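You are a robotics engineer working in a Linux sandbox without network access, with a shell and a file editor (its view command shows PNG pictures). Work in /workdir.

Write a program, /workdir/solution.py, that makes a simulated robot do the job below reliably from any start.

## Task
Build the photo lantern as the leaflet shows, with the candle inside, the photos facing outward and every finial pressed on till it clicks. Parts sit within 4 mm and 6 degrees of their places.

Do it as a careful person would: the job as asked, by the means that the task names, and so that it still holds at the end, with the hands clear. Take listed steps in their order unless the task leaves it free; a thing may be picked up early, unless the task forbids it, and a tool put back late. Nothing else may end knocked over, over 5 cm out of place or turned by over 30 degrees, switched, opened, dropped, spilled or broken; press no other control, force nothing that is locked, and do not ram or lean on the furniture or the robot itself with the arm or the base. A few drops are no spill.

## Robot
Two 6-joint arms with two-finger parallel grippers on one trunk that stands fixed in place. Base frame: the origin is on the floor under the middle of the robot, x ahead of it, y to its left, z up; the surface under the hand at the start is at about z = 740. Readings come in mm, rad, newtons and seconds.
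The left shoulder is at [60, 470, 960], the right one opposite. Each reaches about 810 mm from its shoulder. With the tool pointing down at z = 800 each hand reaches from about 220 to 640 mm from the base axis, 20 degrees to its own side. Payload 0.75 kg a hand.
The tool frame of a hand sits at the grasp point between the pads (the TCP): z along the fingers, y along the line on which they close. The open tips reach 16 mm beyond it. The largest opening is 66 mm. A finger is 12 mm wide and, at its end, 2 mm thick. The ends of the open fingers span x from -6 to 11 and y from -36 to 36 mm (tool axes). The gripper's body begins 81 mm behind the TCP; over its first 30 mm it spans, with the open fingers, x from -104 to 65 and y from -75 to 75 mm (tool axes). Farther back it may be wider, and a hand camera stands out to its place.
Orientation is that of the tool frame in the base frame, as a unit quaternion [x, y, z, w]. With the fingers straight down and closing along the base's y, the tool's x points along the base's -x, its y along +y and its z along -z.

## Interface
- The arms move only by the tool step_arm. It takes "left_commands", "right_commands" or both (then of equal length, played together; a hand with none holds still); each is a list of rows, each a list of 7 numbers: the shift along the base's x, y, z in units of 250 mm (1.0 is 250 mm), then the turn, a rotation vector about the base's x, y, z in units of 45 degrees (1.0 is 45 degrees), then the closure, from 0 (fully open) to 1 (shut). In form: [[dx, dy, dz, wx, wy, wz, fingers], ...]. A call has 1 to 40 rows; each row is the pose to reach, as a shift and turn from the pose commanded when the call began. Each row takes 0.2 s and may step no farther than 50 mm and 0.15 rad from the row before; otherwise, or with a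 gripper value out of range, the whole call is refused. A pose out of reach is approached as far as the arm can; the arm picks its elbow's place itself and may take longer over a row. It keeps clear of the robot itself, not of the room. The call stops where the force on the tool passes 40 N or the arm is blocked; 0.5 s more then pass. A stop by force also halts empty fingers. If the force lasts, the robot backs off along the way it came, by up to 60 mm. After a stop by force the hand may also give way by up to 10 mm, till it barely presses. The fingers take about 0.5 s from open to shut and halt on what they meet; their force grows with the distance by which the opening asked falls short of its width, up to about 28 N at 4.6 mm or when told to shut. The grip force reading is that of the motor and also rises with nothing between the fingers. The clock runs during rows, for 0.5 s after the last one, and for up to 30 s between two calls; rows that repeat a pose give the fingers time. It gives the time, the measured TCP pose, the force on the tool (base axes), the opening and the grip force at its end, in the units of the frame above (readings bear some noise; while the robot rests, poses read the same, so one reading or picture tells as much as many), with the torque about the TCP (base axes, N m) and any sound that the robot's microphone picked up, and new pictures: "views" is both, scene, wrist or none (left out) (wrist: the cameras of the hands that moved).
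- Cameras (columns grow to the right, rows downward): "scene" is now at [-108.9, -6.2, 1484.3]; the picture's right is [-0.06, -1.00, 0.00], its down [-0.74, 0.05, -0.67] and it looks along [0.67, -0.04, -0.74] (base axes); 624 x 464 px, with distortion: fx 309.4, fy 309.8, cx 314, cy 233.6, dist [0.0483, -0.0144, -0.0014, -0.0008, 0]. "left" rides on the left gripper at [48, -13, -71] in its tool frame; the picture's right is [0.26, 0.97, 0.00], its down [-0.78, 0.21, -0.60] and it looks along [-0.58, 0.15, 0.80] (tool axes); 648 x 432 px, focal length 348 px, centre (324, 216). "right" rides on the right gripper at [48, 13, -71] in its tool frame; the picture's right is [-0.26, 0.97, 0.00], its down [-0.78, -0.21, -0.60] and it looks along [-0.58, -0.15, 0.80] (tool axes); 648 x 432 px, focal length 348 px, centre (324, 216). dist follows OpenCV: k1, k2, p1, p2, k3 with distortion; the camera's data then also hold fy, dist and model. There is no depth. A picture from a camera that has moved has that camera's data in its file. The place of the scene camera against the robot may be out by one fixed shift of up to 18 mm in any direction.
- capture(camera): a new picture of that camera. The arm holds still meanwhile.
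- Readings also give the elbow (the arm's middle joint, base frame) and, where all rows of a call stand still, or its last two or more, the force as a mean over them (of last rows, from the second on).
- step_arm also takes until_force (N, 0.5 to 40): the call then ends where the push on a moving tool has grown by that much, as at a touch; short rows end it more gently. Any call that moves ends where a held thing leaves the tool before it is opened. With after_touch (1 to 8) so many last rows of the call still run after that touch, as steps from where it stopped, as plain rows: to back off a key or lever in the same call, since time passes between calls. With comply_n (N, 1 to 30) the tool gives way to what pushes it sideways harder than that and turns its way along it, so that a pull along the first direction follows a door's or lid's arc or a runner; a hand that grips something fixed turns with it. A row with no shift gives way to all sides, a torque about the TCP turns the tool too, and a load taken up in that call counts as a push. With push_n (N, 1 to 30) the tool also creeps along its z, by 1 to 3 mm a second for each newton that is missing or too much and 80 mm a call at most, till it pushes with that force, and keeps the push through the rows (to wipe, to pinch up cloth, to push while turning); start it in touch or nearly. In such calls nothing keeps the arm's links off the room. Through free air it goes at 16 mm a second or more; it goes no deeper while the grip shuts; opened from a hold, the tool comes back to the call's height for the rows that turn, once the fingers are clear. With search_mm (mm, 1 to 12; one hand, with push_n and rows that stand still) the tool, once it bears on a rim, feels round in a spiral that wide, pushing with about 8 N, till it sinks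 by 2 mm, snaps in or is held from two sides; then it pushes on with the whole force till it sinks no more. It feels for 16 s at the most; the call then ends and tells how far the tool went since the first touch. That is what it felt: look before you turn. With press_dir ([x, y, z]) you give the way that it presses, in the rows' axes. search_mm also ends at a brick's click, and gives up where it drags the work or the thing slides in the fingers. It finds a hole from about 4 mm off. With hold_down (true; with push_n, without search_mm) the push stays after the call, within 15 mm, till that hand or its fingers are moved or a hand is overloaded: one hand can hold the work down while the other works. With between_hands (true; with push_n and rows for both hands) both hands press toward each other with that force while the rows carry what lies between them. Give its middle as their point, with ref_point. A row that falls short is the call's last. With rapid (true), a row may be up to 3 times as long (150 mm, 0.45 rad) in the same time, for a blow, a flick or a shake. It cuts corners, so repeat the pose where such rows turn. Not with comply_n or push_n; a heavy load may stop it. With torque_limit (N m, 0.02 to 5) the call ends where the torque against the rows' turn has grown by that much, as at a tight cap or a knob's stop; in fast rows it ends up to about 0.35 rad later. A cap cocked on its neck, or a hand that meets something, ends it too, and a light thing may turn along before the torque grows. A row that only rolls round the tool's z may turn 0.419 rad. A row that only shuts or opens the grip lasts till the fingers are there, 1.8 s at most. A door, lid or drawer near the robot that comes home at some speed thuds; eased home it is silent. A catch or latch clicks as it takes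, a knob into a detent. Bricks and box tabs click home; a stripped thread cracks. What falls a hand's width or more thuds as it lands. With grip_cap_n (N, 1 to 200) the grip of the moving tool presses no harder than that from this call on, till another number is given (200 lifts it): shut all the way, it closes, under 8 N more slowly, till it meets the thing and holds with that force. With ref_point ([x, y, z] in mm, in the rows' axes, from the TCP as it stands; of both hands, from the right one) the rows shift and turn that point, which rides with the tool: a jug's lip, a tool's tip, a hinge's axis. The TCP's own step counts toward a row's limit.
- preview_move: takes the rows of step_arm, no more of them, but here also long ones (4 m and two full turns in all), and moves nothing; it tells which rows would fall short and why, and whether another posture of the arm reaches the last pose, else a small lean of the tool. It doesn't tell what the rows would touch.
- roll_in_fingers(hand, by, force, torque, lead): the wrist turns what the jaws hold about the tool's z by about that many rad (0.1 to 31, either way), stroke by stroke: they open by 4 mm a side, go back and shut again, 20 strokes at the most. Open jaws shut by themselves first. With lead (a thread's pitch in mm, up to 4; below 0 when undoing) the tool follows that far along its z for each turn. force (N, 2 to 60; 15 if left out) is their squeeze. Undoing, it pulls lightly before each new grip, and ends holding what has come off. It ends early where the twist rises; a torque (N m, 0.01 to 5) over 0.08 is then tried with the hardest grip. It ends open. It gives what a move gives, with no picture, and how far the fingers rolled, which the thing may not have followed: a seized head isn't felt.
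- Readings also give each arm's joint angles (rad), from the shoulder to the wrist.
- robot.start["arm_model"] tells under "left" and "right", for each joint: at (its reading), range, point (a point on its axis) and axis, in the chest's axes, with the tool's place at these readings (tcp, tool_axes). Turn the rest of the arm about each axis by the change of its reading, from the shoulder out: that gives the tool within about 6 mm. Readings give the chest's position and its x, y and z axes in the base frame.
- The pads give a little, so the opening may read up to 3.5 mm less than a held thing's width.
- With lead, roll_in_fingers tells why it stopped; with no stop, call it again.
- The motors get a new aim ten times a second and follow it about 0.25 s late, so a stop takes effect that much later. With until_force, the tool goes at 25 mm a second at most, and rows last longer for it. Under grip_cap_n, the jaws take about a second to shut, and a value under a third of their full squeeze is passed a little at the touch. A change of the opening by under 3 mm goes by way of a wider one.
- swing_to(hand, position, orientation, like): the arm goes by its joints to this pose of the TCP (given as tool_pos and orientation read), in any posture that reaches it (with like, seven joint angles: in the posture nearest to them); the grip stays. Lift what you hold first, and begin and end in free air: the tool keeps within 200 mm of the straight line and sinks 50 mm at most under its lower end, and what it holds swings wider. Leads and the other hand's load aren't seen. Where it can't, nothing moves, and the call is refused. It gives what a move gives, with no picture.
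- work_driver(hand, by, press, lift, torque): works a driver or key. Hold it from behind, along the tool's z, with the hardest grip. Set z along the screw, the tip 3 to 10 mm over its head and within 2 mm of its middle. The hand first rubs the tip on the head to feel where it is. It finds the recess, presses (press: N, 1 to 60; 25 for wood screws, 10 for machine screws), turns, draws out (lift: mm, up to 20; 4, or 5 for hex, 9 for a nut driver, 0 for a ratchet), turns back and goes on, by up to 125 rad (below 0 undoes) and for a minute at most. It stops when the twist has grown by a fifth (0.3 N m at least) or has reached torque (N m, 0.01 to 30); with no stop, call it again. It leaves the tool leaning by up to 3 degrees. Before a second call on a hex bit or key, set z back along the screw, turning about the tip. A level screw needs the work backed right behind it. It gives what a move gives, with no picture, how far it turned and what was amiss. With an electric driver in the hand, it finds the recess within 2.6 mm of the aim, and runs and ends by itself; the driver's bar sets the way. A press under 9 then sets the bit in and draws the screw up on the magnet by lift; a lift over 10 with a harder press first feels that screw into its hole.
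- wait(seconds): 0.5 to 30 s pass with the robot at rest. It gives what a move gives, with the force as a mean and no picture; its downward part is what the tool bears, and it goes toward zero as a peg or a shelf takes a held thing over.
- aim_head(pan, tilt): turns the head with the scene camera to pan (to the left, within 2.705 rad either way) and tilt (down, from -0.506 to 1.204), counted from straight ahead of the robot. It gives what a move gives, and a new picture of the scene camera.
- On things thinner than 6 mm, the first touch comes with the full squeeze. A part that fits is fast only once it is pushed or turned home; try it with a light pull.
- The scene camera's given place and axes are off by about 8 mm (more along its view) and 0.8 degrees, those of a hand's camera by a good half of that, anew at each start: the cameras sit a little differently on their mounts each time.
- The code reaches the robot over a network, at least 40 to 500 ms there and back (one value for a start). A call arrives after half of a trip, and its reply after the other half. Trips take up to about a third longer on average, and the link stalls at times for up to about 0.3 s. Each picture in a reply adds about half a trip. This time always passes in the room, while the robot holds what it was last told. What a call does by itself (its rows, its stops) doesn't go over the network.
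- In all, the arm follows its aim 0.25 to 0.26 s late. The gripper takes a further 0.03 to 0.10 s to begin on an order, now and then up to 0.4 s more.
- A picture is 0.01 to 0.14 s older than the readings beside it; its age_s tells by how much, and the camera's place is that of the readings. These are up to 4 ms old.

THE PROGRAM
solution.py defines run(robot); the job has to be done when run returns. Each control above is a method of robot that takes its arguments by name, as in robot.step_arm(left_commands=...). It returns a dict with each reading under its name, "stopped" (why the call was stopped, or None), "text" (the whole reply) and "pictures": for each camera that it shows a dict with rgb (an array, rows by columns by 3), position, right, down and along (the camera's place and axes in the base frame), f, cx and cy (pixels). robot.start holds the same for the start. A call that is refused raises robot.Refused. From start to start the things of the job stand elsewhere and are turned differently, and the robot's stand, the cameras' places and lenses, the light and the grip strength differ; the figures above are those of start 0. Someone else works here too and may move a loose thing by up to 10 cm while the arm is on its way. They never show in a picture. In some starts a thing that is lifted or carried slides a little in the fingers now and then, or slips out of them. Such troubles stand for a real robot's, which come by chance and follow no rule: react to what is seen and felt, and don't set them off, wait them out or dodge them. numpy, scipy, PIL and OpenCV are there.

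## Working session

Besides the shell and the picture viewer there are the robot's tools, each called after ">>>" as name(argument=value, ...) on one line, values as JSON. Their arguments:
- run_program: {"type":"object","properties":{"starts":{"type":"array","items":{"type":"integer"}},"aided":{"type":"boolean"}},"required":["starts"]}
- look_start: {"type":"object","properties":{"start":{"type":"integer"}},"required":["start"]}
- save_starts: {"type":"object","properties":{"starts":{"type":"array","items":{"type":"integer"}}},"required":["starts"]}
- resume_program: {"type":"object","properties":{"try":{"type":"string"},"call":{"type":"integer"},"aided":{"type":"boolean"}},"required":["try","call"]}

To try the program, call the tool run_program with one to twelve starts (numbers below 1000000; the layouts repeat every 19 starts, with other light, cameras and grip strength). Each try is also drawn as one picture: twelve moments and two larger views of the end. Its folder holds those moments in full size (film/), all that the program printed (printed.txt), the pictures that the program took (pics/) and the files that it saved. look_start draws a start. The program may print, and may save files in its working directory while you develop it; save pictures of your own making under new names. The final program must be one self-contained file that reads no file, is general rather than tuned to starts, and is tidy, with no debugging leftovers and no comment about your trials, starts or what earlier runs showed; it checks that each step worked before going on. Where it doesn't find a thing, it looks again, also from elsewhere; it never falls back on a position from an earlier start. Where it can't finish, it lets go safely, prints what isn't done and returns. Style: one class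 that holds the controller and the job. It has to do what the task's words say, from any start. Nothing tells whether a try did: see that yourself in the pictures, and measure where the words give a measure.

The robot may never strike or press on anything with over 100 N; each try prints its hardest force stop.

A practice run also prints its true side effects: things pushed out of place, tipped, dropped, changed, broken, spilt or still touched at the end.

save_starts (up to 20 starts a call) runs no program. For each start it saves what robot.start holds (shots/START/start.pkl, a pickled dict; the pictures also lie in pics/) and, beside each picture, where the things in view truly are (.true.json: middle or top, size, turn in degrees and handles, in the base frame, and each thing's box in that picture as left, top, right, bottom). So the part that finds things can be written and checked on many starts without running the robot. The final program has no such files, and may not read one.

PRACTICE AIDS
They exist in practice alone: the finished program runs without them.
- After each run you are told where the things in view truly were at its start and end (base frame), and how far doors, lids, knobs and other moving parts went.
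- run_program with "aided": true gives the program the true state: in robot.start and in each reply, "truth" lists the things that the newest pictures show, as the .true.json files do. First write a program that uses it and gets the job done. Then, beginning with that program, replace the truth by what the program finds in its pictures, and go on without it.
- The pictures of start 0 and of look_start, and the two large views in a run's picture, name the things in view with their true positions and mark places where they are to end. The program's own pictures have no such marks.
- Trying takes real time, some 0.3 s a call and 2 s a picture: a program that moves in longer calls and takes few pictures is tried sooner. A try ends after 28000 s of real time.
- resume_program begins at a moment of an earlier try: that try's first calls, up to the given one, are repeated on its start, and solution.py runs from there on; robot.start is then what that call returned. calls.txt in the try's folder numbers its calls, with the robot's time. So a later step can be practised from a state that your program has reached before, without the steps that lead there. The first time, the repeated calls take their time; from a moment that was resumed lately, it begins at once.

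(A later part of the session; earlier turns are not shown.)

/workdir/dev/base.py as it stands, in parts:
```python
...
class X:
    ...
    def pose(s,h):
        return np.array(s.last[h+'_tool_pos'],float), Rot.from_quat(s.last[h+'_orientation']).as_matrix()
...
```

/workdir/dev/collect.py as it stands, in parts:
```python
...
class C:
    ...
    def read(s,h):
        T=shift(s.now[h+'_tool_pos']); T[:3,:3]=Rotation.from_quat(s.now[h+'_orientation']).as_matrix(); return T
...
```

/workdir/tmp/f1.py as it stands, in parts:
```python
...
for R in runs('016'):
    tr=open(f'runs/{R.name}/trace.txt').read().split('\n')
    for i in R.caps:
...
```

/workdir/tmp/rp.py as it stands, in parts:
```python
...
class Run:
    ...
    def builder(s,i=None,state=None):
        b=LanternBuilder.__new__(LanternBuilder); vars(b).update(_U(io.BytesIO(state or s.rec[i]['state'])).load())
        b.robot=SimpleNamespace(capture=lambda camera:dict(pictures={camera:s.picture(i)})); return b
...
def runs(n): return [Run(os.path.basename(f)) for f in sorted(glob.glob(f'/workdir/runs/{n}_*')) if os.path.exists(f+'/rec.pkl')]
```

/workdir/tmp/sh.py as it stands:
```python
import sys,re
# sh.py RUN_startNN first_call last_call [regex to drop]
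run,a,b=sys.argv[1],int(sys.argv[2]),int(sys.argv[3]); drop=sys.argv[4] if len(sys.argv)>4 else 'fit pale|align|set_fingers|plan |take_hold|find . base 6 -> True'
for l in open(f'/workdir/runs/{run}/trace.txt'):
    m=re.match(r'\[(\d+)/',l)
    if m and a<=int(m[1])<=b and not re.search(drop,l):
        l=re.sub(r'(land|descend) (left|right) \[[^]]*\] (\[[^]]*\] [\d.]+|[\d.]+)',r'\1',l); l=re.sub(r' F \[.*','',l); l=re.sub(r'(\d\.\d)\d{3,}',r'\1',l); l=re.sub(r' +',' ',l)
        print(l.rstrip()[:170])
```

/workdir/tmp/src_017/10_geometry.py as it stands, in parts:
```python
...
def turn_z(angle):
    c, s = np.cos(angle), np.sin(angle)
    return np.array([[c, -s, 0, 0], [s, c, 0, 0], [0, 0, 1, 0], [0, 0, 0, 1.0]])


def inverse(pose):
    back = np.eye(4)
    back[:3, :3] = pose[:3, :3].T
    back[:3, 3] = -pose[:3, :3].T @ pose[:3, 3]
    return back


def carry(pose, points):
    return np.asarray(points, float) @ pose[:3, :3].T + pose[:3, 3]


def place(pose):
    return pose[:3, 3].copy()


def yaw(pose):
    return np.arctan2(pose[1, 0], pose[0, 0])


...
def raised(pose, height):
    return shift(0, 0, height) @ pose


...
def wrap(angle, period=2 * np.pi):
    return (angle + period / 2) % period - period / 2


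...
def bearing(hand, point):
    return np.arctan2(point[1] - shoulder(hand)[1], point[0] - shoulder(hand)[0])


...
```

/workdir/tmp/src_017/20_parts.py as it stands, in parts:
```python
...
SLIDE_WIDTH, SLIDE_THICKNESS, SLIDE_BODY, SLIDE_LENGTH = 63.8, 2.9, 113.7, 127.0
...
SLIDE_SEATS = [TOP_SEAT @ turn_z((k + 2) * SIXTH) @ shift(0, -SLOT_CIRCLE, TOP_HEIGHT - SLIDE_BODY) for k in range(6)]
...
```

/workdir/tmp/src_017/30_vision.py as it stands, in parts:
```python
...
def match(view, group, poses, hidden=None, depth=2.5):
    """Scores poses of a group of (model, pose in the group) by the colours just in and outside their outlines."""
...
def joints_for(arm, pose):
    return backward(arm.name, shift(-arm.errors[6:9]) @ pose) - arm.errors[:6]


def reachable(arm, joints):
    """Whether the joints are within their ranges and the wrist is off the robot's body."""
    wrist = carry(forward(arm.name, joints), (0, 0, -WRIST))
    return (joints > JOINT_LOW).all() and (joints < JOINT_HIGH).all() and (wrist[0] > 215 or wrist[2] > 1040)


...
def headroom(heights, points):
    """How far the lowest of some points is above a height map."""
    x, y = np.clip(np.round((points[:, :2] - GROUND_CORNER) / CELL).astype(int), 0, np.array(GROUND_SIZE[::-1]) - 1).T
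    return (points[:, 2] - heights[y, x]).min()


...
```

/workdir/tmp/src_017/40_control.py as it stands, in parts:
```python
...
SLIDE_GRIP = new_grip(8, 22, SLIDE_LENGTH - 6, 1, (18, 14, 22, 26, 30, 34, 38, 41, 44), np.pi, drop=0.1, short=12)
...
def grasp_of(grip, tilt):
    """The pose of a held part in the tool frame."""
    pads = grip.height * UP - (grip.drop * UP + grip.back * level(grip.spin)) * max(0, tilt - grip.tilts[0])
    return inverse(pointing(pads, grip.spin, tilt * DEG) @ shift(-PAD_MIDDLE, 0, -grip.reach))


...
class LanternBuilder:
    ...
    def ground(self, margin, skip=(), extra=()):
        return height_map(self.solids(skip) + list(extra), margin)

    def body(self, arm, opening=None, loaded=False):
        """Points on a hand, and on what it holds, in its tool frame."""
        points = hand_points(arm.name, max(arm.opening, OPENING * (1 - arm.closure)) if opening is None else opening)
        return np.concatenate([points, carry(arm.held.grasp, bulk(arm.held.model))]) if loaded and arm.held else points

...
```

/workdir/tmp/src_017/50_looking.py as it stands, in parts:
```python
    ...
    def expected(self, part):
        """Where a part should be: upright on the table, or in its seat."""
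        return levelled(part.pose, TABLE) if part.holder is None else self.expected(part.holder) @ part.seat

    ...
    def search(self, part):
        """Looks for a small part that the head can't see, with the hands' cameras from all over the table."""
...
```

```bash
cd /workdir && cat dev/mont.py tmp/cr.py; python3 dev/mont.py 2 1 runs/017_start58/v107.jpg runs/017_start58/v109.jpg runs/017_start58/v110.jpg runs/017_start58/v112.jpg
```

```text
import sys,pickle,cv2,numpy as np
def mont(fs,out='/workdir/tmp/a.png',cols=3,sc=1.0,rot=True):
    ims=[]
    for f in fs:
        im=pickle.load(open(f,'rb'))['rgb'][:,:,::-1] if f.endswith('pkl') else cv2.imread(f)
        if rot and im.shape[0]==432 and not f.endswith("jpg"): im=cv2.rotate(im,cv2.ROTATE_180)
        im=cv2.resize(im,(int(648*sc),int(432*sc)),interpolation=cv2.INTER_AREA if sc<1 else cv2.INTER_CUBIC)
        cv2.putText(im,f.split('/')[-1][:-4],(5,18),0,.6,(0,255,255),2); ims.append(im)
    while len(ims)%cols: ims.append(np.zeros_like(ims[0]))
    cv2.imwrite(out,np.vstack([np.hstack(ims[i:i+cols]) for i in range(0,len(ims),cols)]))
if __name__=='__main__': mont(sys.argv[3:],cols=int(sys.argv[1]),sc=float(sys.argv[2]))
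import sys,cv2,numpy as np
# cr.py cols scale x0 y0 x1 y1 files... (upright overlays)
cols=int(sys.argv[1]); sc=float(sys.argv[2]); x0,y0,x1,y1=map(int,sys.argv[3:7]); ims=[]
for f in sys.argv[7:]:
    im=cv2.imread(f)
    if not f.endswith('jpg') and im.shape[0]==432: im=im[::-1,::-1].copy()
    im=cv2.resize(im[y0:y1,x0:x1],None,fx=sc,fy=sc,interpolation=cv2.INTER_CUBIC); cv2.putText(im,f.split('/')[1][-7:]+' '+f.split('/')[-1][:-4],(5,16),0,.5,(0,255,255),1); ims.append(im)
while len(ims)%cols: ims.append(np.zeros_like(ims[0]))
cv2.imwrite('/workdir/tmp/a.png',np.vstack([np.hstack(ims[i:i+cols]) for i in range(0,len(ims),cols)]))
```

View /workdir/tmp/a.png

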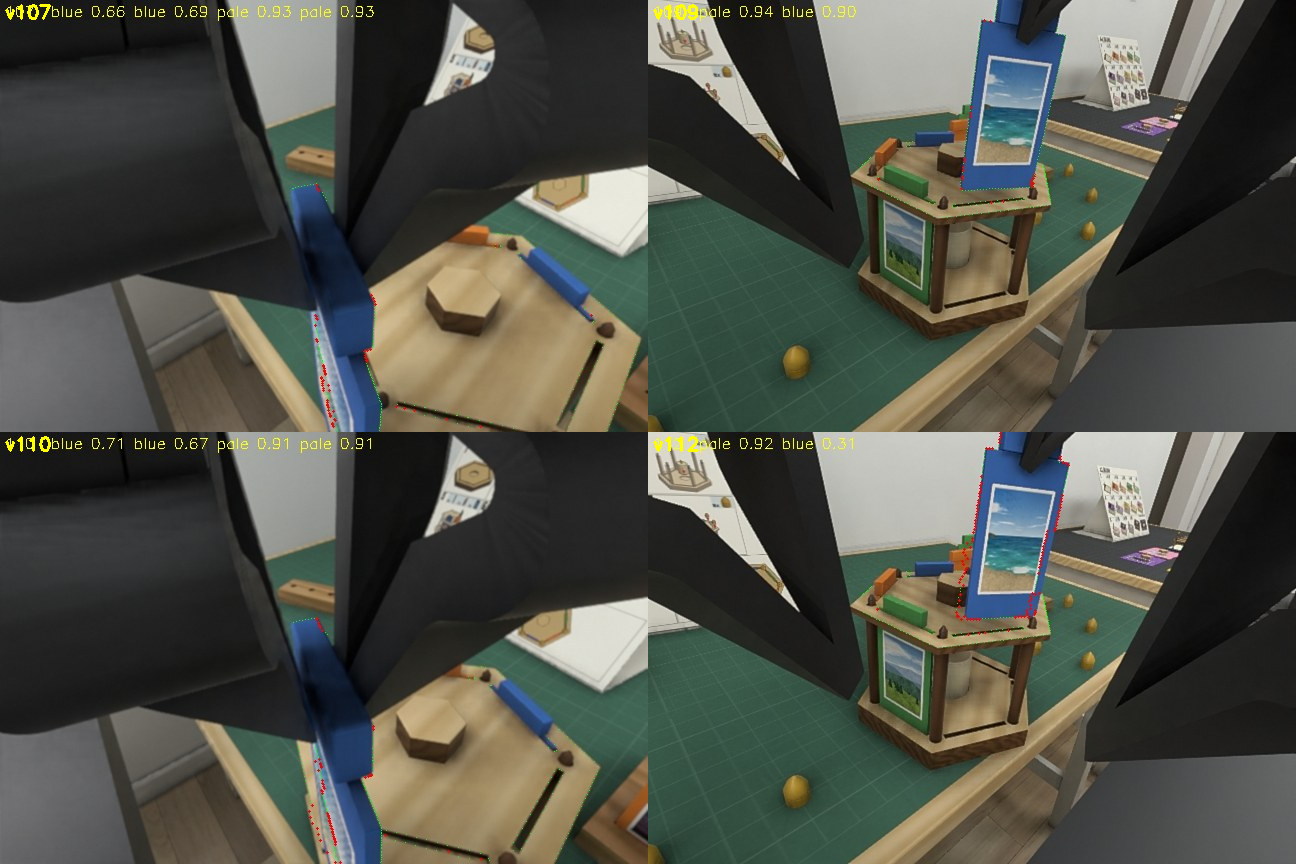

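```bash
cd /workdir && for n in 53 54 55 56 57 58 59 60 61 62 63 64; do echo -n "$n: "; grep -E "^\S+ (thread_slide|drop_slide|guide_slide|inspect right slide|TROUBLE|watch top|turn_back)" runs/017_start$n/trace.txt | sed -E 's/^\S+ thread_slide.*/|T/; s/^\S+ drop_slide.*/D/; s/^\S+ guide_slide.*/G/; s/^\S+ inspect right slide . -> (T|F)\w+ .* (-?[0-9]+)\.([0-9])[0-9]*$/\1\2.\3/; s/^\S+ TROUBLE.*/!/; s/^\S+ watch top.*/w/; s/^\S+ turn_back.*/B/' | tr '\n' ' ' | sed 's/w /w/g'; echo; done; grep -n "STEP\|TROUBLE" runs/017_start64/trace.txt | sed -n 12,30p | cut -c1-160
```

```text
53: |T wD T0.1 |T wD F8.3 G T1.2 |T wD F8.9 G T1.9 |T wwwD F4.2 G T1.7 |T wD T1.0 |T wD T3.5 B G T3.7 B 
54: |T wD T2.7 |T wD T1.6 |T wD T-0.7 |T wwwD T0.6 |T wwwww! |T wwwww! |T wwwww! |T wwwww! |T wwwww! |T wwwww! 
55: ! |T wD F5.0 G T1.7 |T wD F6.8 G T0.8 |T wD F7.9 G T1.5 |T wwwww! |T wwwww! |T wwwww! |T wwwww! |T wwwww! |T wwwww! 
56: |T wD T4.1 |T wD T0.5 |T wD T0.4 |T wwwww! |T wwwww! |T wwwww! |T wwwww! |T wwwww! |T wwwww! 
57: ! |T wD F4.4 G T1.4 |T wD F7.9 G T1.5 |T wD T1.6 |T wD F5.7 G T1.5 |T wD F6.7 G T1.6 |T wD F4.7 G T1.6 B ! 
58: |T wD F4.2 G T1.6 |T wD T0.3 |T wD F5.3 G T1.4 |T wwwww! |T wwwww! |T wwwww! |T wwwww! |T wwwww! |T wwwww! 
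59: |T wD T1.6 |T wD T1.5 |T wwD F7.1 G T1.7 |T wwwww! |T wwwww! |T wwwww! |T wwwww! |T wwwww! |T www! 
60: |T wD T-0.3 ! |T wD F9.2 G T3.7 |T wD T1.8 |T wD F5.8 G T0.0 |T wwwww! |T wwwww! |T wwwww! |T wwwww! |T wwwww! |T wwwww! 
61: |T wD T1.6 |T wwD T-0.0 |T wD T1.4 |T wD T1.2 |T wD T1.3 |T wD T1.2 B 
62: |T wD T3.4 |T wD T2.5 |T wD T2.6 ! ! ! ! ! ! 
63: |T wD T1.7 |T wwD F7.6 G T1.0 |T wD T0.1 |T wD T1.2 |T wD F6.8 G T1.4 |T wD T1.3 B 
64: |T wD T3.6 |T wD T0.9 |T wD T0.5 |T wD T0.6 |T wD F4.8 G T1.7 |T wD T3.2 B |T ! ! ! ! ! ! 
643:[369/80] STEP set_slide clock 909.9 real 628
720:[414/88] STEP set_slide clock 1022.7 real 733
798:[464/96] STEP set_slide clock 1147.3 real 840
872:[508/104] STEP set_slide clock 1257.0 real 943
950:[560/112] STEP set_slide clock 1386.6 real 1057
1006:[595/116] STEP set_slide clock 1464.7 real 1148
1080:[641/124] STEP turn_back clock 1578.5 real 1252
1148:[665/135] STEP set_slide clock 1621.8 real 1286
1248:[708/144] TROUBLE RuntimeError('the top is not where it was') ['set_slide', 'thread_slide', 'bring']
1249:[708/144] STEP recover clock 1708.0 real 1366
1278:[718/147] TROUBLE RuntimeError('the top is not where it was') ['recover', 'locate']
1279:[718/147] STEP recover clock 1732.5 real 1389
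1307:[726/150] TROUBLE RuntimeError('the top is not where it was') ['recover', 'locate']
1308:[726/150] STEP recover clock 1751.3 real 1405
1336:[734/153] TROUBLE RuntimeError('the top is not where it was') ['recover', 'locate']
1337:[734/153] STEP recover clock 1770.2 real 1419
1365:[742/156] TROUBLE RuntimeError('the top is not where it was') ['recover', 'locate']
1366:[742/156] STEP recover clock 1789.2 real 1433
1394:[750/159] TROUBLE RuntimeError('the top is not where it was') ['recover', 'locate']
```

```bash
cd /workdir && python3 tmp/sh.py 017_start64 641 708 'align|set_fingers|take_hold|fit pale' | head -90; cat tmp/tz.py; python3 tmp/tz.py 017_start64 630 700
```

```text
[641/124] find . top 6 -> True
[641/124] fit green share 0.81 n 79 [ 0.2 0.1 3.2 -0.6 0.2 -0.4] at [297.9 42.2 758.7]
[641/124] inspect right slide 5 -> True [ 0.2 0.1 3.2 -0.6 0.2 -0.4] 3.2
[641/124] STEP turn_back clock 1578.5 real 1252
[641/124] turn_back
[641/124] turn_lantern -0.2
[642/124] travel right [ 300. -470. 1080.] -> [ 0.2 -0.4 -1. -0. 0.2 0. ]
[644/124] travel left [364.9 13.2 930.5] -> [ 0.5 -0.1 0.1 0.1 0.2 0.3]
[645/125] find . top 10 -> True
[646/125] glide left [366.2 13.7 889.5] 14 -> [-0.7 0.3 -0.7 -0.2 -0.1 0.1]
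[649/125] press 2.5 [-2. -1.1 0.2 -0. -0.1 -1.3]
[649/125] glide left [365.1 10.1 893. ] 16 [-0. -0. -2.5] -> [-2. -1.1 0.2 -0. -0.1 -1.3]
[652/125] glide left [366.4 12.3 936.7] 14 -> [ 0.3 -0.2 -3.7 0.2 0.3 0.1]
[653/126] find . top 12 -> True
[654/127] find . top 6 -> True
[654/127] fit orange share 0.00 n 0 [ 0. 0. -2. 0. 0. 0.] at [378.5 85.6 753.8]
[655/127] travel left [335.3 126. 904.8] -> [ 0.9 0.1 -1.3 0.4 0.1 -0.2]
[656/128] find . top 6 -> True
[656/128] fit orange share 0.95 n 71 [ 0.2 -0.2 1.1 0.1 -0.1 -0.5] at [378.6 85.4 757. ]
[656/128] inspect left slide 1 -> True [ 0.2 -0.2 1.1 0.1 -0.1 -0.5] 1.1
[657/129] find . top 6 -> True
[657/129] fit blue share 0.00 n 0 [ 0. 0. -2. 0. 0. 0.] at [299.6 -8.9 753.9]
[658/129] travel left [291. 32.7 913.7] -> [-0.3 0.3 0.1 -0.1 0.1 0.4]
[659/130] find . top 6 -> True
[659/130] fit blue share 0.46 n 36 [ 0.1 0.1 1.1 -0.2 0.5 0.5] at [300. -9.6 756.7]
[659/130] fit blue share 0.81 n 64 [-8. -4.3 1.2 -2.2 4.8 0.2] at [291.9 -13.9 756.7]
[659/130] inspect left slide 2 -> False [-8. -4.3 1.2 -2.2 4.8 0.2] 1.1
[660/131] find . top 6 -> True
[660/131] fit orange share 1.00 n 27 [ 0.1 0. 2. -0.3 0. -0.4] at [354.5 -55. 757.5]
[660/131] inspect left slide 3 -> True [ 0.1 0. 2. -0.3 0. -0.4] 2.0
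[661/132] find . top 6 -> True
[661/132] fit blue share 0.00 n 0 [ 0. 0. -2. 0. 0. 0.] at [433.3 39.4 753.6]
[662/132] travel left [369. 96.1 934.5] -> [0.6 0.6 0.9 0.1 0. 0. ]
[663/133] find . top 6 -> True
[663/133] fit blue share 0.83 n 19 [ 0. 0. 0.9 -0.1 0.2 -0. ] at [432.6 40.4 756.9]
[663/133] inspect left slide 4 -> True [ 0. 0. 0.9 -0.1 0.2 -0. ] 0.9
[664/134] find . top 6 -> True
[664/134] fit green share 0.84 n 32 [ 0.2 -0. 6.1 0.3 0.6 -0.5] at [311.4 61.3 762.2]
[664/134] inspect left slide 5 -> False [ 0.2 -0. 6.1 0.3 0.6 -0.5] 6.0
[665/135] find . top 6 -> True
[665/135] fit green share 0.92 n 24 [ 0.2 0.1 1.3 -0.1 0.3 -0.3] at [420.7 -29.4 757.3]
[665/135] inspect left slide 6 -> True [ 0.2 0.1 1.3 -0.1 0.3 -0.3] 1.3
[665/135] STEP set_slide clock 1621.8 real 1286
[665/135] set_slide
[665/135] turn_lantern 5.3
[667/135] travel left [368.4 15.4 930.5] -> [-1.4 -1.7 -0.7 -0. -0.1 0. ]
[668/136] find . top 10 -> True
[669/136] glide left [368.4 15.1 889.5] 14 -> [-0. -0.3 0.8 0.1 -0. -0.2]
[672/136] press 2.5 [-3.5 -1.4 1.2 0. 0. -1.6]
[672/136] glide left [365.4 9.8 891.1] 16 [-0. -0. -2.5] -> [-3.5 -1.4 1.2 0. 0. -1.6]
[675/136] glide left [368.3 11.8 935.2] 14 -> [-0.2 0.4 -5.9 0.3 0.2 0.1]
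[676/137] find . top 12 -> True
[678/137] travel left [368.8 13.1 930.5] -> [ 0.2 0.5 -1. 0.1 0. 0.1]
[679/138] find . top 10 -> True
[680/138] glide left [368.9 12.9 889.6] 14 -> [-0.7 0.3 0.8 -0.1 0.1 -0.3]
[683/138] press 2.5 [-1.2 0.8 0.1 -0. 0. -1.4]
[683/138] glide left [367.9 13. 886. ] 16 [-0. -0. -2.5] -> [-1.2 0.8 0.1 -0. 0. -1.4]
[686/138] glide left [369.1 12.1 931.1] 14 -> [ 0.2 -1.8 1.5 -0.1 0. 0. ]
[687/139] find . top 12 -> True
[687/139] plan . slide 2 . [301.8 41.8 756.8] . 25 -> ('right', np.float64(0.79), 'tilt 18', array([ 1.1, 0.6, 1.3, 0.2, 1. , -0.2]), array([ 1.1, 0.6, 1.3, 0. , 1. , -0.
[687/139] locate right top
[688/139] travel left [ 300. 470. 1080.] -> [-0.7 1.7 2.5 -0.1 -0.3 -0.1]
[690/139] travel right [338.2 -18.9 995.9] -> [ 0.3 -1.5 -0.6 -0.2 0.1 0.3]
[691/140] find . top 36 -> True
[691/140] plan . slide 2 . [301.8 41.8 756.8] . 25 -> ('right', np.float64(0.79), 'tilt 18', array([ 1.1, 0.6, 1.3, 0.2, 1. , -0.2]), array([ 1.1, 0.6, 1.3, 0. , 1. , -0.
[691/140] pick slide 2 . 6
[693/140] travel right [304. 39.6 930.7] -> [-0.1 0.5 -2.6 -0. -0. 0. ]
[694/141] fit blue share 0.91 n 90 [-6.4 1.8 0.2 0.9 2.6 -0.2] at [286.3 45.7 758.2]
[694/141] find . slide 2 10 -> True
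[695/141] glide right [303.7 39.2 890.2] 14 -> [-0.5 -0.7 -2.3 0.2 0.2 -0.1]
[700/141] glide right [303.2 38.1 894.6] 10 [0. 0. 0.] -> [ 0.7 0.3 2.4 0.3 -0. -0.1]
[700/141] take_post [-61.5 -35.5 16.8]
[702/141] travel left [192.1 188.5 953.5] -> [ 0.3 -1. 0.7 -0. -0.3 -0.5]
[702/141] thread_slide right
[703/141] travel right [ 252. -16.6 1024.1] -> [-2.1 -1.4 0.7 -0. 0.2 -0.3]
[704/142] fit blue share 0.62 n 66 [ 1.4 3. -0.4 0.9 -0.5 0.2] at [256.6 -10.6 891.7]
[704/142] fit blue share 0.71 n 76 [ 0.9 0.1 -1.3 0.1 -0.3 0.4] at [259.3 -5.2 889.7]
[704/142] see_held right . -> True
[704/142] find . top 6 -> False
[704/142] find . top 30 -> False
[705/142] travel right [ 305.5 -12.3 1024.1] -> [12.3 -2.9 -2.9 -0.1 -0.6 -0.5]
[706/143] fit blue share 0.45 n 49 [ 1.7 4.8 -0.5 1.9 -0.6 -0.7] at [298.2 5.6 892.1]
[706/143] fit blue share 0.78 n 85 [-1.2 -2.8 1.2 -0.7 0.7 -0.7] at [303.5 18.7 893.7]
[706/143] see_held right . -> True
[706/143] find . top 6 -> False
[706/143] find . top 30 -> False
[707/143] travel right [ 289.8 -19. 1084.1] -> [-1.5 1. 8.2 0.7 -0.3 0.3]
[708/144] fit blue share 0.81 n 88 [-0.2 -1.5 1.6 0.3 -0.7 -0.3] at [303. 4.5 945.5]
[708/144] see_held right . -> True
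[708/144] find . top 6 -> False
exec(open('/workdir/tmp/rp.py').read())
R=Run(sys.argv[1]); a,b=int(sys.argv[2]),int(sys.argv[3]); last=None; base=None
for i,r in enumerate(R.rec):
    t=r['o'].get('truth')
    if not t: continue
    for e in t:
        if e['name']=='lantern base': base=e
    if base is None or not a<=i<=b or r['name']!='capture': continue
    c=np.array(base['centre']); s=''
    for key,ab in(('base','B'),('pillar','P'),('candle','C'),('lantern top','T'),('slide','S'),('finial','F')):
        es=[e for e in t if key in e['name'] and 'rack' not in e['name'] and np.hypot(*(np.array(e['centre'])-c)[:2])<100]
        es.sort(key=lambda e:np.arctan2(*(np.array(e['centre'])-c)[1::-1]))
        if es: s+=' '+ab+' '+' '.join('%d/%d'%(e['foot_top_z'][0],e['tilt']) for e in es)
        if es and ab in 'BT': s+=' y%d (%d,%d)'%(es[0]['yaw'],*es[0]['centre'][:2])
    if s!=last: print(i+1,r['pic'],r['k']['camera'][0],[x for x in r['stack'] if x not in('attempt','_attempt','build','run','<module>','snap')][-1],s)
    last=s
634 123 l capture  B 740/0 y-173 (365,13) P 745/0 745/0 745/0 745/0 745/0 745/0 C 758/0 T 863/0 y127 (364,13) S 758/9 757/0 757/0 763/2 757/0 773/0
641 124 r capture  B 740/0 y-173 (365,13) P 745/0 745/0 745/0 745/0 745/0 745/1 C 758/0 T 863/0 y127 (364,12) S 758/9 757/0 757/0 763/2 757/0 760/3
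653 126 l capture  B 740/0 y170 (366,12) P 745/0 745/0 745/0 745/0 745/0 745/0 C 758/0 T 863/0 y110 (366,12) S 758/10 757/0 757/0 757/0 757/0 763/2
676 137 l capture  B 740/0 y133 (367,11) P 745/0 745/0 745/0 745/0 745/0 745/0 C 758/0 T 863/0 y72 (367,11) S 757/0 757/0 757/0 757/0 763/3 758/10
687 139 l capture  B 740/0 y128 (367,11) P 745/0 745/0 745/0 745/0 745/0 745/0 C 758/0 T 863/0 y68 (367,12) S 757/0 757/0 757/0 757/0 763/5 758/10
```

```bash
cd /workdir && cat > tmp/ds.py <<'E'
exec(open('/workdir/tmp/rp.py').read())
import re
def truth_near(r,key,xy,rad=40):
    es=[e for e in (r['o'].get('truth') or []) if key in e['name'] and np.hypot(*(np.array(e['centre'][:2])-xy))<rad]
    return min(es,key=lambda e:np.hypot(*(np.array(e['centre'][:2])-xy))) if es else None
for R in runs(sys.argv[1]):
    L=open(f'runs/{R.name}/trace.txt').read().split('\n'); out=[]; mode=None; land=None
    for l in L:
        m=re.match(r'\[(\d+)/\d+\] (\w+)(.*)',l)
        if not m: continue
        c=int(m[1])
        if m[2] in('drop_slide','guide_slide'): mode=m[2][0].upper(); n=0
        if m[2]=='land': land=re.search(r'-> (\[.*?\])',m[3])[1]
        if m[2]=='watch': w=re.search(r'-> (\[.*?\])',m[3])[1]
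        if m[2]=='inspect' and 'right slide' in l and mode:
            r=R.rec[c-1]; b=R.builder(c-1); p=[s for s in b.slides if s.name in l][0]; G=b.base.pose@p.goal
            e=truth_near(r,'slide',place(G)[:2]); t=truth_near(r,'lantern top',place(b.base.pose)[:2])
            d=turn_z(-yaw(G))[:2,:2]@(np.array(e['centre'][:2])-t['centre'][:2])-turn_z(-yaw(G))[:2,:2]@(place(G)-place(b.base.pose))[:2]
            print(R.name[-2:],c,mode,'land',re.sub(' +',' ',land),'watch',re.sub(' +',' ',w),'| true z %d tilt %d'%(e['foot_top_z'][0],e['tilt']),d.round(0),'| seen',re.sub(' +',' ',l.split('->')[1])[:44]); mode=None
E
python3 tmp/ds.py 017
```

```text
53 324 D land [ 29.1 0.1 -103.5] watch [-1.3 0.6 15.9 0.4 0.2 0.1] | true z 757 tilt 0 [-0. -1.] | seen  True [ 0. 0.1 0.1 -0.5 -0.2 -0.1] 0.1126997
53 368 D land [ 29. 0.5 -104.8] watch [ 0.5 0.4 14.7 -0.2 -0.4 0.3] | true z 761 tilt 3 [-0. -0.] | seen  False [-0.6 -0.1 8.4 1.4 -0.4 -0.1] 8.39691
53 412 G land [ 0. -1.2 1.2] watch [ 4.7 1.2 9.8 0.3 -1.1 0.5] | true z 757 tilt 1 [-0. -0.] | seen  True [-0.2 0.1 1.3 -0.1 -0.2 -0. ] 1.272945
53 454 D land [ 29.7 0.5 -102.4] watch [ 1.4 1. 15.5 0.3 -0.7 -0.2] | true z 760 tilt 3 [-0.  0.] | seen  False [-0.5 -0.2 8.9 1.7 -0.3 -0.4] 8.94384
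53 479 G land [ 0.3 -0.7 2. ] watch [ 1.3 -0.3 8.3 0.3 -0.3 0.4] | true z 757 tilt 0 [-1. -1.] | seen  True [-0.2 0.1 2. -0.2 -0.2 0.3] 1.99363394
53 542 D land [ 28.7 -0.1 -103.4] watch [ 1.5 0.2 16.1 0.1 -0.6 0.5] | true z 761 tilt 2 [-0.  1.] | seen  False [ 0.2 0.1 4.2 -0.3 0.2 -0.2] 4.213231
53 567 G land [ 1.5 -0.4 3.6] watch [-1.4 -0.3 11.3 0.1 1.7 0.1] | true z 757 tilt 0 [-1.  1.] | seen  True [-0. 0.1 1.7 -0.2 0.3 0.1] 1.716051833
53 614 D land [ 28.8 -0.2 -104. ] watch [ 0.9 0.6 14.3 0.1 -0.3 -0. ] | true z 757 tilt 0 [ 1. -0.] | seen  True [-0.5 0. 1.1 0.1 -0.1 0.4] 1.086268612
53 658 D land [ 28.7 0.3 -104.6] watch [ 1. 1.1 15.1 0. -0.5 0.2] | true z 761 tilt 3 [-0.  0.] | seen  True [ 0.3 0.1 3.5 -0.5 0.2 -0.5] 3.5269410
53 774 G land [ 0.7 -2.1 2.6] watch [ 2.7 -1.3 6.6 -0. -1.4 -0.1] | true z 757 tilt 0 [-1.  0.] | seen  True [-0.3 -0.1 3.7 0.9 -0.2 0.1] 3.7484530
54 346 D land [ 29. -0. -104.5] watch [ 1.2 0.9 14.2 0.3 -0.5 -0.9] | true z 757 tilt 0 [ 2. -0.] | seen  True [-0.5 0. 2.8 0.3 -0.4 -0.1] 2.77418157
54 394 D land [ 28.2 1.3 -104.2] watch [-1.2 -0.2 14.9 -0.1 -0.6 0.3] | true z 757 tilt 0 [0. 0.] | seen  True [ 0.2 0. 1.6 -0.1 0. -0.6] 1.617126580
54 443 D land [ 29.6 -0.1 -102.9] watch [-1.8 0.4 16.1 0.1 0.2 -0.1] | true z 757 tilt 0 [ 1. -0.] | seen  True [ 0.1 0.1 -0.8 -0.8 -0.1 -0. ] -0.7629
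54 517 D land [ 28.6 0.1 -104.2] watch [ 0.5 -0.7 16.1 -0.1 -0.1 -0.1] | true z 757 tilt 0 [ 1. -1.] | seen  True [ 0.1 0.1 0.7 -0.3 -0.3 0.1] 0.6767268
55 374 D land [ 28.3 0.5 -104. ] watch [ 0.2 0. 17.2 -0.2 -0.4 -0.1] | true z 761 tilt 3 [-0. -0.] | seen  False [-0.1 -0. 5. 0.1 0.1 -0.4] 5.00253501
55 401 G land [0.6 0.7 1.7] watch [-1. -0.1 10.8 -0.1 1.4 -0.1] | true z 757 tilt 0 [-1.  1.] | seen  True [ 0.2 0. 1.8 -0.2 0.2 0.1] 1.759452868
55 445 D land [ 29.6 0.2 -103.8] watch [ 1.2 -0.7 16.2 0.1 -0. 1.3] | true z 761 tilt 2 [-0. -0.] | seen  False [-0.4 -0.1 6.9 0.7 -0.2 -0.3] 6.87212
55 469 G land [0.2 0.7 3.1] watch [0.3 0.6 9.7 0. 0.7 0.6] | true z 757 tilt 1 [-0. -1.] | seen  True [ 0.2 -0. 0.9 -0.4 0.4 0.8] 0.86823850
55 513 D land [ 28.7 0.3 -105. ] watch [ 0.1 -1.2 16.9 -0.2 -0.8 0.5] | true z 763 tilt 2 [ 0. -2.] | seen  False [-0.6 0.1 7.9 -0.2 0.2 0.2] 7.9318114
55 539 G land [-0.3 -0.3 2.2] watch [ 2. 0. 10.2 0.2 -1.1 0.4] | true z 757 tilt 0 [1. 1.] | seen  True [ 0.2 -0.1 1.5 0.1 0.1 0. ] 1.52127972
56 339 D land [ 29.4 -0.2 -103.8] watch [ 0.3 -0.4 16.4 -0.1 -0.3 0.3] | true z 761 tilt 2 [ 0. -0.] | seen  True [-0. 0.1 4.1 -0.2 0.2 -0.5] 4.12436002
56 382 D land [ 28.8 0.2 -104. ] watch [ 1.2 -0.1 13.4 -0.2 -0. 1.1] | true z 757 tilt 0 [2. 0.] | seen  True [-0.3 0. 0.6 -0. 0.2 -0.1] 0.577864789
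56 429 D land [ 28.6 -0. -103.5] watch [ 1.2 0.7 15. 0.3 -0.7 0.1] | true z 757 tilt 1 [ 2. -0.] | seen  True [-0.4 0. 0.4 -0. 0.3 0.2] 0.4065374294
57 338 D land [ 29.4 -0.5 -104.2] watch [ 0.2 2. 14.4 0.4 -0. 0.1] | true z 761 tilt 3 [-1. -0.] | seen  False [ 0.1 0. 4.4 -0.2 0. -0.6] 4.41630730
57 358 G land [-0. -0.6 2.6] watch [-0.9 1.3 9.2 -0.3 1.4 0.5] | true z 757 tilt 0 [-2.  1.] | seen  True [ 0.3 0. 1.5 -0.3 0. 0.3] 1.4927114187
57 405 D land [ 29.5 0.5 -104.5] watch [ 0.1 -2.3 15.1 -0.6 0.2 1.5] | true z 763 tilt 2 [-1. -2.] | seen  False [ 0.1 0. 8. -0.2 0. 0.2] 7.9960088281
57 427 G land [0.3 0.8 3.8] watch [-1.7 0.9 9.5 -0.3 0.8 0.3] | true z 757 tilt 0 [ 0. -1.] | seen  True [-0.2 0.1 1.5 -0.3 0.1 -0.6] 1.5183450
57 473 D land [ 29.8 -1.1 -103. ] watch [ 0.7 -2.3 14.3 -0.4 -0.3 1. ] | true z 757 tilt 0 [-0.  0.] | seen  True [-0.2 -0. 1.6 0.3 0.1 -0.1] 1.60181860
57 519 D land [ 29.2 -0.2 -103.1] watch [-0. -1.2 17.6 -0.3 -0.1 -0.1] | true z 761 tilt 2 [-1.  0.] | seen  False [ 0.6 -0.1 5.8 0.3 -0.5 -0.5] 5.78234
57 544 G land [ 0.1 -0.7 2.7] watch [ 0.1 -0.3 10.4 -0.2 0.8 -0. ] | true z 757 tilt 0 [-2.  1.] | seen  True [ 0.4 0. 1.6 -0.2 0.1 -0.1] 1.58610212
57 590 D land [ 28.9 0.6 -102.1] watch [ 0.2 1.2 16.6 -0.1 -0.5 -0.6] | true z 761 tilt 2 [-0.  0.] | seen  False [-0.4 -0. 6.7 0.5 -0.3 -0.8] 6.740109
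57 612 G land [-0.3 -0.9 2.6] watch [-0.5 -0.4 10.6 0.1 0.6 -0.3] | true z 757 tilt 0 [-1.  1.] | seen  True [-0.2 0.1 1.7 -0.2 0.4 0.3] 1.67213087
57 665 D land [ 29.6 0.7 -102.3] watch [-0.4 1.1 14.9 0.3 -0.5 0.5] | true z 761 tilt 2 [-1. -0.] | seen  False [ 0.1 0.1 4.7 -0.1 0.4 -0.4] 4.741683
57 695 G land [0.5 0.5 3.2] watch [-2. -0.3 12.2 -0.1 1.3 0.4] | true z 757 tilt 0 [-1. -0.] | seen  True [-0.2 0.1 1.7 -0.3 0.1 0.2] 1.66684796
58 359 D land [ 30.6 -2.2 -103.7] watch [ 0.5 0.8 13.5 0.4 -0.4 -0.6] | true z 760 tilt 3 [-1. -0.] | seen  False [ 0. 0. 4.2 -0.1 0.1 -0.6] 4.21762069
58 382 G land [-0.7 0.6 2.1] watch [-2.8 0.5 10.2 0.4 2.5 0.3] | true z 757 tilt 1 [-2. -1.] | seen  True [-0.2 0.1 1.6 -0.2 0.2 0.9] 1.64726646
58 428 D land [ 28.2 -0.2 -105.6] watch [-0.9 0.7 13.5 0.4 -0. 0.7] | true z 757 tilt 0 [1. 0.] | seen  True [ 0. -0. 0.3 0.1 0.3 0.2] 0.3177001400
58 473 D land [ 29.6 -0.1 -103.5] watch [ 1. 0.3 13.9 0.1 -1.2 -0.5] | true z 761 tilt 3 [0. 1.] | seen  False [-0. 0.1 5.4 -0.1 0.3 -0.4] 5.3777984
58 501 G land [-0.6 -0.7 2.8] watch [-1.5 -0. 10.2 -0. 1.3 0.2] | true z 757 tilt 0 [-1. -0.] | seen  True [ 0. 0. 1.5 -0.4 0. 0.8] 1.48193808716
59 350 D land [ 28.3 -0.2 -105.3] watch [ 0.6 -0.3 11.9 0.2 -0.8 -0.2] | true z 757 tilt 0 [0. 0.] | seen  True [-0.2 -0. 1.7 0.5 -0.1 -0.6] 1.6918920
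59 397 D land [ 29.5 -0.9 -103.5] watch [ 2.2 -0.6 16.1 0.2 -1.1 1.3] | true z 757 tilt 0 [-1.  0.] | seen  True [-0.3 -0. 1.6 0.3 0.4 -0.1] 1.56895144
59 467 D land [ 29.3 -0.4 -106.5] watch [ 1.3 -1.5 12.4 -0.1 -0.8 1.2] | true z 761 tilt 2 [-1.  0.] | seen  False [-0.4 -0.1 7.2 1. -0. -0. ] 7.1567348
59 489 G land [-0.2 -0.9 1.8] watch [-0.3 -0.6 10.1 -0.2 -0.1 -0. ] | true z 757 tilt 1 [-1. -1.] | seen  True [-0.4 0. 1.8 0.1 -0.3 0.3] 1.791104002
60 335 D land [ 29.7 -0.5 -102.9] watch [-1.5 -1.5 16.8 -0.2 -0.4 -0.1] | true z 757 tilt 1 [0. 1.] | seen  True [ 0.1 0. -0.3 -0.2 0.3 0.1] -0.3020189
60 399 D land [ 29.9 -0. -104.8] watch [ 1. 0.3 14.5 0.1 -0.8 1.1] | true z 761 tilt 2 [-1.  0.] | seen  False [-0.2 0. 9.3 0.3 -0.1 -0.2] 9.2933864
60 425 G land [0.6 0.8 2.7] watch [-0.9 1.3 8.3 0.5 0.2 0.6] | true z 757 tilt 1 [-0. -0.] | seen  True [-0. 0. 3.7 0. 0.2 -0. ] 3.74825362916
60 469 D land [ 28.3 0.4 -106. ] watch [-0.2 -1.6 13.9 -0.3 -0.6 0.5] | true z 757 tilt 0 [0. 0.] | seen  True [-0.2 -0.1 1.8 0.5 -0.4 0.6] 1.8039333
60 519 D land [ 30.6 -1.1 -105.5] watch [-0.1 -1.6 13.2 -0.6 -0.5 0.5] | true z 763 tilt 2 [-1.  0.] | seen  False [-0. 0.3 5.9 -1.1 -0.3 0.2] 5.8542365
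60 544 G land [ 0.4 -1.1 3.4] watch [ 0.8 0.6 14.3 0.4 0.3 0. ] | true z 757 tilt 0 [-1.  1.] | seen  True [ 0.2 -0. 0.1 -0.1 0.2 -0.2] 0.0686373
61 319 D land [ 29.2 -0.3 -104.4] watch [ 0.7 0.4 15. 0.1 -0.9 0.2] | true z 757 tilt 1 [0. 0.] | seen  True [ 0.1 0. 1.7 -0.2 -0.5 -0.1] 1.6607639
61 376 D land [ 28.9 -0.4 -105.1] watch [ 0.6 0.2 14.1 0. 0.3 1.1] | true z 757 tilt 0 [1. 0.] | seen  True [ 0. -0. -0. -0.1 0.4 0.3] -0.04008910
61 420 D land [ 29.7 -0.1 -106.2] watch [-0.6 -2.6 13.8 -0.5 0. 0. ] | true z 757 tilt 0 [ 2. -0.] | seen  True [-0. -0.1 1.4 0.3 -0.3 -0.1] 1.4429072
61 466 D land [ 29.2 0.8 -101.6] watch [ 0.2 -2.6 14.4 -0.3 -0.2 0.5] | true z 757 tilt 0 [2. 1.] | seen  True [ 0.5 -0.2 1.3 0.3 -0.1 -0. ] 1.264444
61 512 D land [ 28.1 -1.3 -106. ] watch [ 1.5 -0.1 10.6 0. -0.3 1.5] | true z 757 tilt 0 [-1.  0.] | seen  True [ 0.4 -0. 1.3 -0.4 0. 0.3] 1.318820278
61 554 D land [ 29.2 -0.6 -104.5] watch [ 0.4 0.6 16.9 -0. -0.6 -0.1] | true z 757 tilt 1 [1. 0.] | seen  True [ 0.1 -0.1 1.3 0.3 -0.4 0.4] 1.2832096
62 337 D land [ 29.5 0.2 -103.6] watch [ 2.4 0.1 13.6 -0. -0.8 -0.4] | true z 757 tilt 0 [-1. -1.] | seen  True [-0.4 -0. 3.4 0.7 -0.7 0.3] 3.43151533
62 385 D land [ 29.5 -0.1 -102.3] watch [ 1.4 -1. 16.3 -0.2 -0.7 0. ] | true z 757 tilt 0 [-1. -1.] | seen  True [-0.5 -0. 2.5 0.8 -0.4 0.1] 2.52027529
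62 428 D land [ 29.2 0.2 -104.2] watch [ 0.4 -0.3 14.4 -0. -0.6 0.3] | true z 757 tilt 0 [-1. -0.] | seen  True [-0.6 -0.1 2.7 0.6 -0.3 0.7] 2.6860490
63 368 D land [ 29. -0.9 -104.5] watch [ 2. 0.7 13. -0.1 -1. -0.1] | true z 757 tilt 0 [0. 0.] | seen  True [ 0.3 -0.2 1.7 0.5 -0.2 0. ] 1.7067949
63 423 D land [ 28.7 -0.2 -102.4] watch [ 0.4 -0.3 15.1 -0.1 -0. 0.4] | true z 763 tilt 1 [-2. -1.] | seen  False [-0.2 0.1 7.7 -0.3 0.1 0.1] 7.6807228
63 445 G land [-0. 0.8 2.2] watch [ 1.8 -0.2 9.5 -0.2 -0.3 1. ] | true z 757 tilt 0 [-0. -1.] | seen  True [ 0.1 0. 1.1 -0.3 -0.2 0.3] 1.05330127
63 500 D land [ 28.9 0.5 -105.9] watch [-0.3 -2.1 13.9 -0.4 -0.1 0.3] | true z 757 tilt 0 [ 1. -0.] | seen  True [ 0.1 0. 0.2 -0.2 -0.2 0.1] 0.15477911
63 545 D land [ 29.3 -0.7 -104.2] watch [ 0.6 -0.6 15.8 -0.2 -0.3 0.4] | true z 757 tilt 0 [ 0. -1.] | seen  True [ 0.3 0. 1.2 -0.2 -0.5 0. ] 1.22541211
63 599 D land [ 29.2 0.3 -104.6] watch [-1.6 1.6 15.2 0. 0.5 0.5] | true z 761 tilt 2 [-1. -1.] | seen  False [-0.3 -0.1 6.8 0.7 -0.1 -0.3] 6.83653
63 630 G land [-0.7 0.6 1.4] watch [-0.7 1.1 10.3 0.2 0.9 -0.2] | true z 757 tilt 0 [-1. -1.] | seen  True [ 0.1 0. 1.4 -0.4 -0.1 -0.3] 1.4376239
63 689 D land [ 29.2 -0.4 -105.2] watch [ 0.8 1. 14.1 -0.1 -0.6 0.3] | true z 757 tilt 0 [ 0. -1.] | seen  True [ 0.2 -0.1 1.3 0.3 -0.2 -0.1] 1.321086
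64 369 D land [ 31. -0.1 -101.5] watch [ 0.2 -0.3 14.4 0.1 -0.4 0.3] | true z 761 tilt 3 [-2.  0.] | seen  True [ 0.1 0.1 3.6 -0.3 0.4 -0.6] 3.6305282
64 414 D land [ 28.6 0.6 -103.1] watch [ 0.9 0.8 17. 0. -0.3 0.3] | true z 757 tilt 1 [-1.  1.] | seen  True [-0. 0. 1. -0.3 -0.3 -0.1] 0.970054634
64 464 D land [ 27.5 0.8 -103.1] watch [ 1.1 0.6 16.1 0. -0.5 -0.1] | true z 757 tilt 1 [-1.  1.] | seen  True [ 0.3 -0. 0.6 -0.1 0.2 -0.1] 0.5596903
64 508 D land [ 29.1 -1. -102.9] watch [-0. -1.3 16.5 -0. -0.5 0.3] | true z 757 tilt 1 [1. 0.] | seen  True [-0.2 -0. 0.7 0.1 0.1 0.7] 0.662467063
64 560 D land [ 29.4 -0.4 -103.8] watch [-0.2 -0.6 16.7 0. 0.4 0.4] | true z 761 tilt 3 [-3.  0.] | seen  False [-0.1 0. 4.8 0.1 0.3 -0.2] 4.82410099
64 595 G land [-0.3 -0.1 1.5] watch [ 3.8 -0.3 12.2 -0.3 -1.4 0.4] | true z 757 tilt 0 [-1.  1.] | seen  True [ 0. -0. 1.8 0.1 0. -0.1] 1.7631576340
64 641 D land [ 28.7 -0.2 -102.3] watch [ 0.9 -0.2 15.7 -0. -0.2 0.4] | true z 760 tilt 3 [-2. -0.] | seen  True [ 0.2 0.1 3.2 -0.6 0.2 -0.4] 3.2223295
```

```bash
cd /workdir && cat tmp/tw.py | head -30; python3 tmp/tw.py 017 | tail -30 | cut -c1-200; cat > tmp/w62.py <<'E'
exec(open('/workdir/tmp/rp.py').read())
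R=Run('017_start62'); b=R.builder(state=R.d['end']); arm=b.right
seat=min(SLIDE_SEATS,key=lambda s:abs(wrap(yaw(b.base.pose@s)-np.pi-bearing('right',place(b.base.pose))-.12)))
print(arm.errors)
for part in [p for p in b.slides if p.holder is b.slide_rack]:
    print(part.name,part.model.colour,place(part.pose))
    for tilt in sorted(SLIDE_GRIP.tilts):
        g=grasp_of(SLIDE_GRIP,tilt); out=[]
        for pose,m,l in ((b.expected(part),3,25),(raised(b.expected(b.base)@seat,12),1,SLIDE_BODY))[:2 if part is b.slides[3] else 1]:
            T=pose@inverse(g); q=joints_for(arm,T); out+=[q,reachable(arm,q),'q3up %.2f'%joints_for(arm,raised(T,l))[2],'room %.1f'%headroom(b.ground(m,[part]),carry(T,b.body(arm,22)))]
        print('  ',tilt,*out)
E
python3 tmp/w62.py; grep -n "def reachable" -A8 src/*.py
```

```text
exec(open('/workdir/tmp/rp.py').read())
for R in runs(sys.argv[1]):
    things={}; out=[]
    for i,r in enumerate(R.rec):
        t=r['o'].get('truth')
        if not t or r['name']!='capture': continue
        for e in t: things[e['name']]=e
        if 'turn_lantern' in r['stack'] and 'take_hold' not in r['stack']:
            B,T=things['lantern base'],things['lantern top']; c=np.array(B['centre'])
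            near=lambda k:[e for e in t if k in e['name'] and 'rack' not in e['name'] and np.hypot(*(np.array(e['centre'])-c)[:2])<100]
            b=R.builder(i); d=[round(-inside(footprint(solids_of(k.model,k.pose)[0]),place(b.base.pose))) for k in (b.pillar_rack,b.slide_rack)]
            out.append('tw%.0f P%d S%s d%d'%(wrap((T['yaw']-B['yaw'])*DEG,SIXTH)/DEG,max([e['tilt'] for e in near('pillar')]+[0]),max([int(e['foot_top_z'][0]) for e in near('slide')]+[0]),min(d)))
    if out: print(R.name[-2:],' | '.join(out))
53 tw-0 P0 S757 d135 | tw0 P0 S757 d135 | tw0 P0 S757 d136 | tw-1 P0 S757 d134 | tw0 P0 S757 d136 | tw0 P0 S763 d134 | tw0 P0 S763 d135 | tw0 P0 S757 d136
54 tw0 P0 S0 d123 | tw-1 P0 S757 d127 | tw-0 P0 S757 d129 | tw-0 P0 S757 d127 | tw-0 P0 S757 d128
55 tw-0 P0 S0 d129 | tw-0 P0 S757 d133 | tw-0 P0 S757 d131 | tw-0 P0 S757 d133
56 tw0 P0 S0 d115 | tw-0 P1 S763 d120 | tw0 P0 S763 d123 | tw0 P0 S758 d124
57 tw1 P0 S0 d180 | tw-1 P0 S757 d177 | tw0 P0 S757 d176 | tw0 P0 S757 d174 | tw-0 P0 S757 d174 | tw-0 P0 S757 d171 | tw-0 P0 S757 d170
58 tw-0 P0 S0 d133 | tw0 P0 S757 d130 | tw0 P0 S757 d132 | tw-0 P0 S757 d132
59 tw-1 P0 S757 d133 | tw-1 P0 S757 d134 | tw0 P0 S757 d135
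60 tw-0 P0 S0 d166 | tw-0 P0 S757 d164 | tw-0 P0 S757 d163 | tw-0 P0 S757 d165 | tw-0 P0 S757 d163 | tw-0 P0 S757 d164
61 tw0 P0 S757 d175 | tw0 P0 S757 d174 | tw0 P0 S757 d177 | tw-1 P0 S757 d177 | tw-0 P0 S757 d177 | tw-1 P0 S757 d177
62 tw-0 P0 S757 d123 | tw-0 P0 S757 d120 | tw-0 P0 S757 d122
63 tw-1 P0 S757 d147 | tw-0 P0 S757 d145 | tw-0 P0 S757 d147 | tw-1 P0 S757 d145 | tw-0 P0 S757 d145 | tw-0 P0 S757 d144 | tw0 P0 S757 d145 | tw-1 P0 S757 d146 | tw0 P0 S757 d147
64 tw-1 P0 S0 d181 | tw0 P0 S0 d181 | tw0 P0 S763 d182 | tw0 P1 S763 d185 | tw-1 P0 S758 d184 | tw0 P1 S763 d182 | tw0 P0 S763 d182 | tw0 P0 S763 d183 | tw-1 P0 S763 d182 | tw0 P0 S763 d182
[ 0.01  0.01 -0.   -0.   -0.05  0.01 -0.4   2.39  1.85 -0.49 -0.86  6.23  0.   -0.    0.  ]
slide 1 orange [525.64 -40.99 745.3 ]
   14 [ 0.68  1.2   0.2   0.17  1.61 -0.76] False q3up 0.20 room 69.1
   18 [ 0.67  1.03  0.56  0.23  1.38 -0.82] True q3up 0.46 room 69.7
   22 [ 0.65  0.96  0.71  0.3   1.26 -0.87] True q3up 0.65 room 70.6
   26 [ 0.63  0.91  0.83  0.37  1.16 -0.94] True q3up 0.78 room 68.6
   30 [ 0.62  0.87  0.92  0.45  1.07 -1.01] True q3up 0.88 room 63.6
   34 [ 0.6   0.84  1.    0.55  1.   -1.1 ] True q3up 0.97 room 52.8
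   38 [ 0.59  0.82  1.07  0.65  0.94 -1.2 ] True q3up 1.04 room 47.6
   41 [ 0.57  0.81  1.12  0.74  0.9  -1.28] True q3up 1.09 room 37.2
   44 [ 0.56  0.8   1.16  0.83  0.87 -1.36] True q3up 1.14 room 33.3
slide 4 blue [601.16 -49.51 745.28]
   14 [ 0.6   1.22  0.2   0.19  1.61 -0.84] False q3up 0.20 room 41.5 [ 1.1   1.17  0.2   0.01  1.58 -0.04] False q3up 0.20 room 3.2
   18 [ 0.58  1.22  0.2   0.24  1.56 -0.86] False q3up 0.20 room 35.7 [ 1.1   1.05  0.43  0.02  1.39 -0.04] False q3up 0.20 room 3.2
   22 [ 0.57  1.22  0.2   0.3   1.52 -0.88] False q3up 0.20 room 29.3 [ 1.1   0.93  0.69  0.02  1.19 -0.05] True q3up 0.20 room 2.8
   26 [ 0.55  1.23  0.2   0.36  1.47 -0.91] False q3up 0.20 room 22.8 [ 1.1   0.86  0.85  0.02  1.03 -0.05] True q3up 0.20 room 2.5
   30 [ 0.54  1.24  0.2   0.42  1.43 -0.93] False q3up 0.20 room 16.1 [ 1.1   0.8   0.98  0.03  0.89 -0.06] True q3up 0.63 room 2.2
   34 [ 0.52  1.25  0.2   0.48  1.38 -0.97] False q3up 0.20 room 9.3 [ 1.1   0.76  1.09  0.04  0.75 -0.06] True q3up 0.81 room 2.1
   38 [ 0.5   1.26  0.2   0.55  1.34 -1.  ] False q3up 0.20 room 2.4 [ 1.1   0.72  1.18  0.05  0.62 -0.07] True q3up 0.95 room 2.0
   41 [ 0.49  1.19  0.38  0.62  1.24 -1.08] False q3up 0.20 room -2.8 [ 1.09  0.7   1.24  0.06  0.53 -0.09] True q3up 1.03 room 2.0
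   44 [ 0.48  1.13  0.51  0.7   1.15 -1.17] True q3up 0.45 room -8.0 [ 1.09  0.69  1.3   0.08  0.44 -0.1 ] True q3up 1.11 room 2.0
slide 5 green [ 591.06 -138.94  745.27]
   14 [ 0.49  1.19  0.23  0.2   1.63 -0.95] False q3up 0.20 room 86.5
   18 [ 0.47  1.04  0.53  0.27  1.44 -1.01] True q3up 0.42 room 86.4
   22 [ 0.45  0.98  0.66  0.34  1.34 -1.07] True q3up 0.59 room 86.0
   26 [ 0.43  0.94  0.76  0.41  1.26 -1.13] True q3up 0.71 room 85.7
   30 [ 0.41  0.91  0.84  0.5   1.2  -1.2 ] True q3up 0.80 room 85.5
   34 [ 0.39  0.89  0.91  0.58  1.14 -1.27] True q3up 0.88 room 85.3
   38 [ 0.37  0.87  0.97  0.68  1.1  -1.35] True q3up 0.94 room 85.3
   41 [ 0.36  0.87  1.01  0.75  1.07 -1.42] True q3up 0.98 room 85.2
   44 [ 0.35  0.86  1.05  0.83  1.06 -1.49] True q3up 1.02 room 85.3
src/30_vision.py:347:def reachable(arm, joints):
src/30_vision.py-348-    """Whether the joints are within their ranges and the wrist is off the robot's body."""
src/30_vision.py-349-    wrist = carry(forward(arm.name, joints), (0, 0, -WRIST))
src/30_vision.py-350-    return (joints > JOINT_LOW).all() and (joints < JOINT_HIGH).all() and (wrist[0] > 215 or wrist[2] > 1040)
src/30_vision.py-351-
src/30_vision.py-352-
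src/30_vision.py-353-def straight(arm, start, goal, pace=25.0):
src/30_vision.py-354-    """The joint angles along a straight line between two poses, pulled in where it leaves the reach."""
src/30_vision.py-355-    step = gap(start, goal)
```

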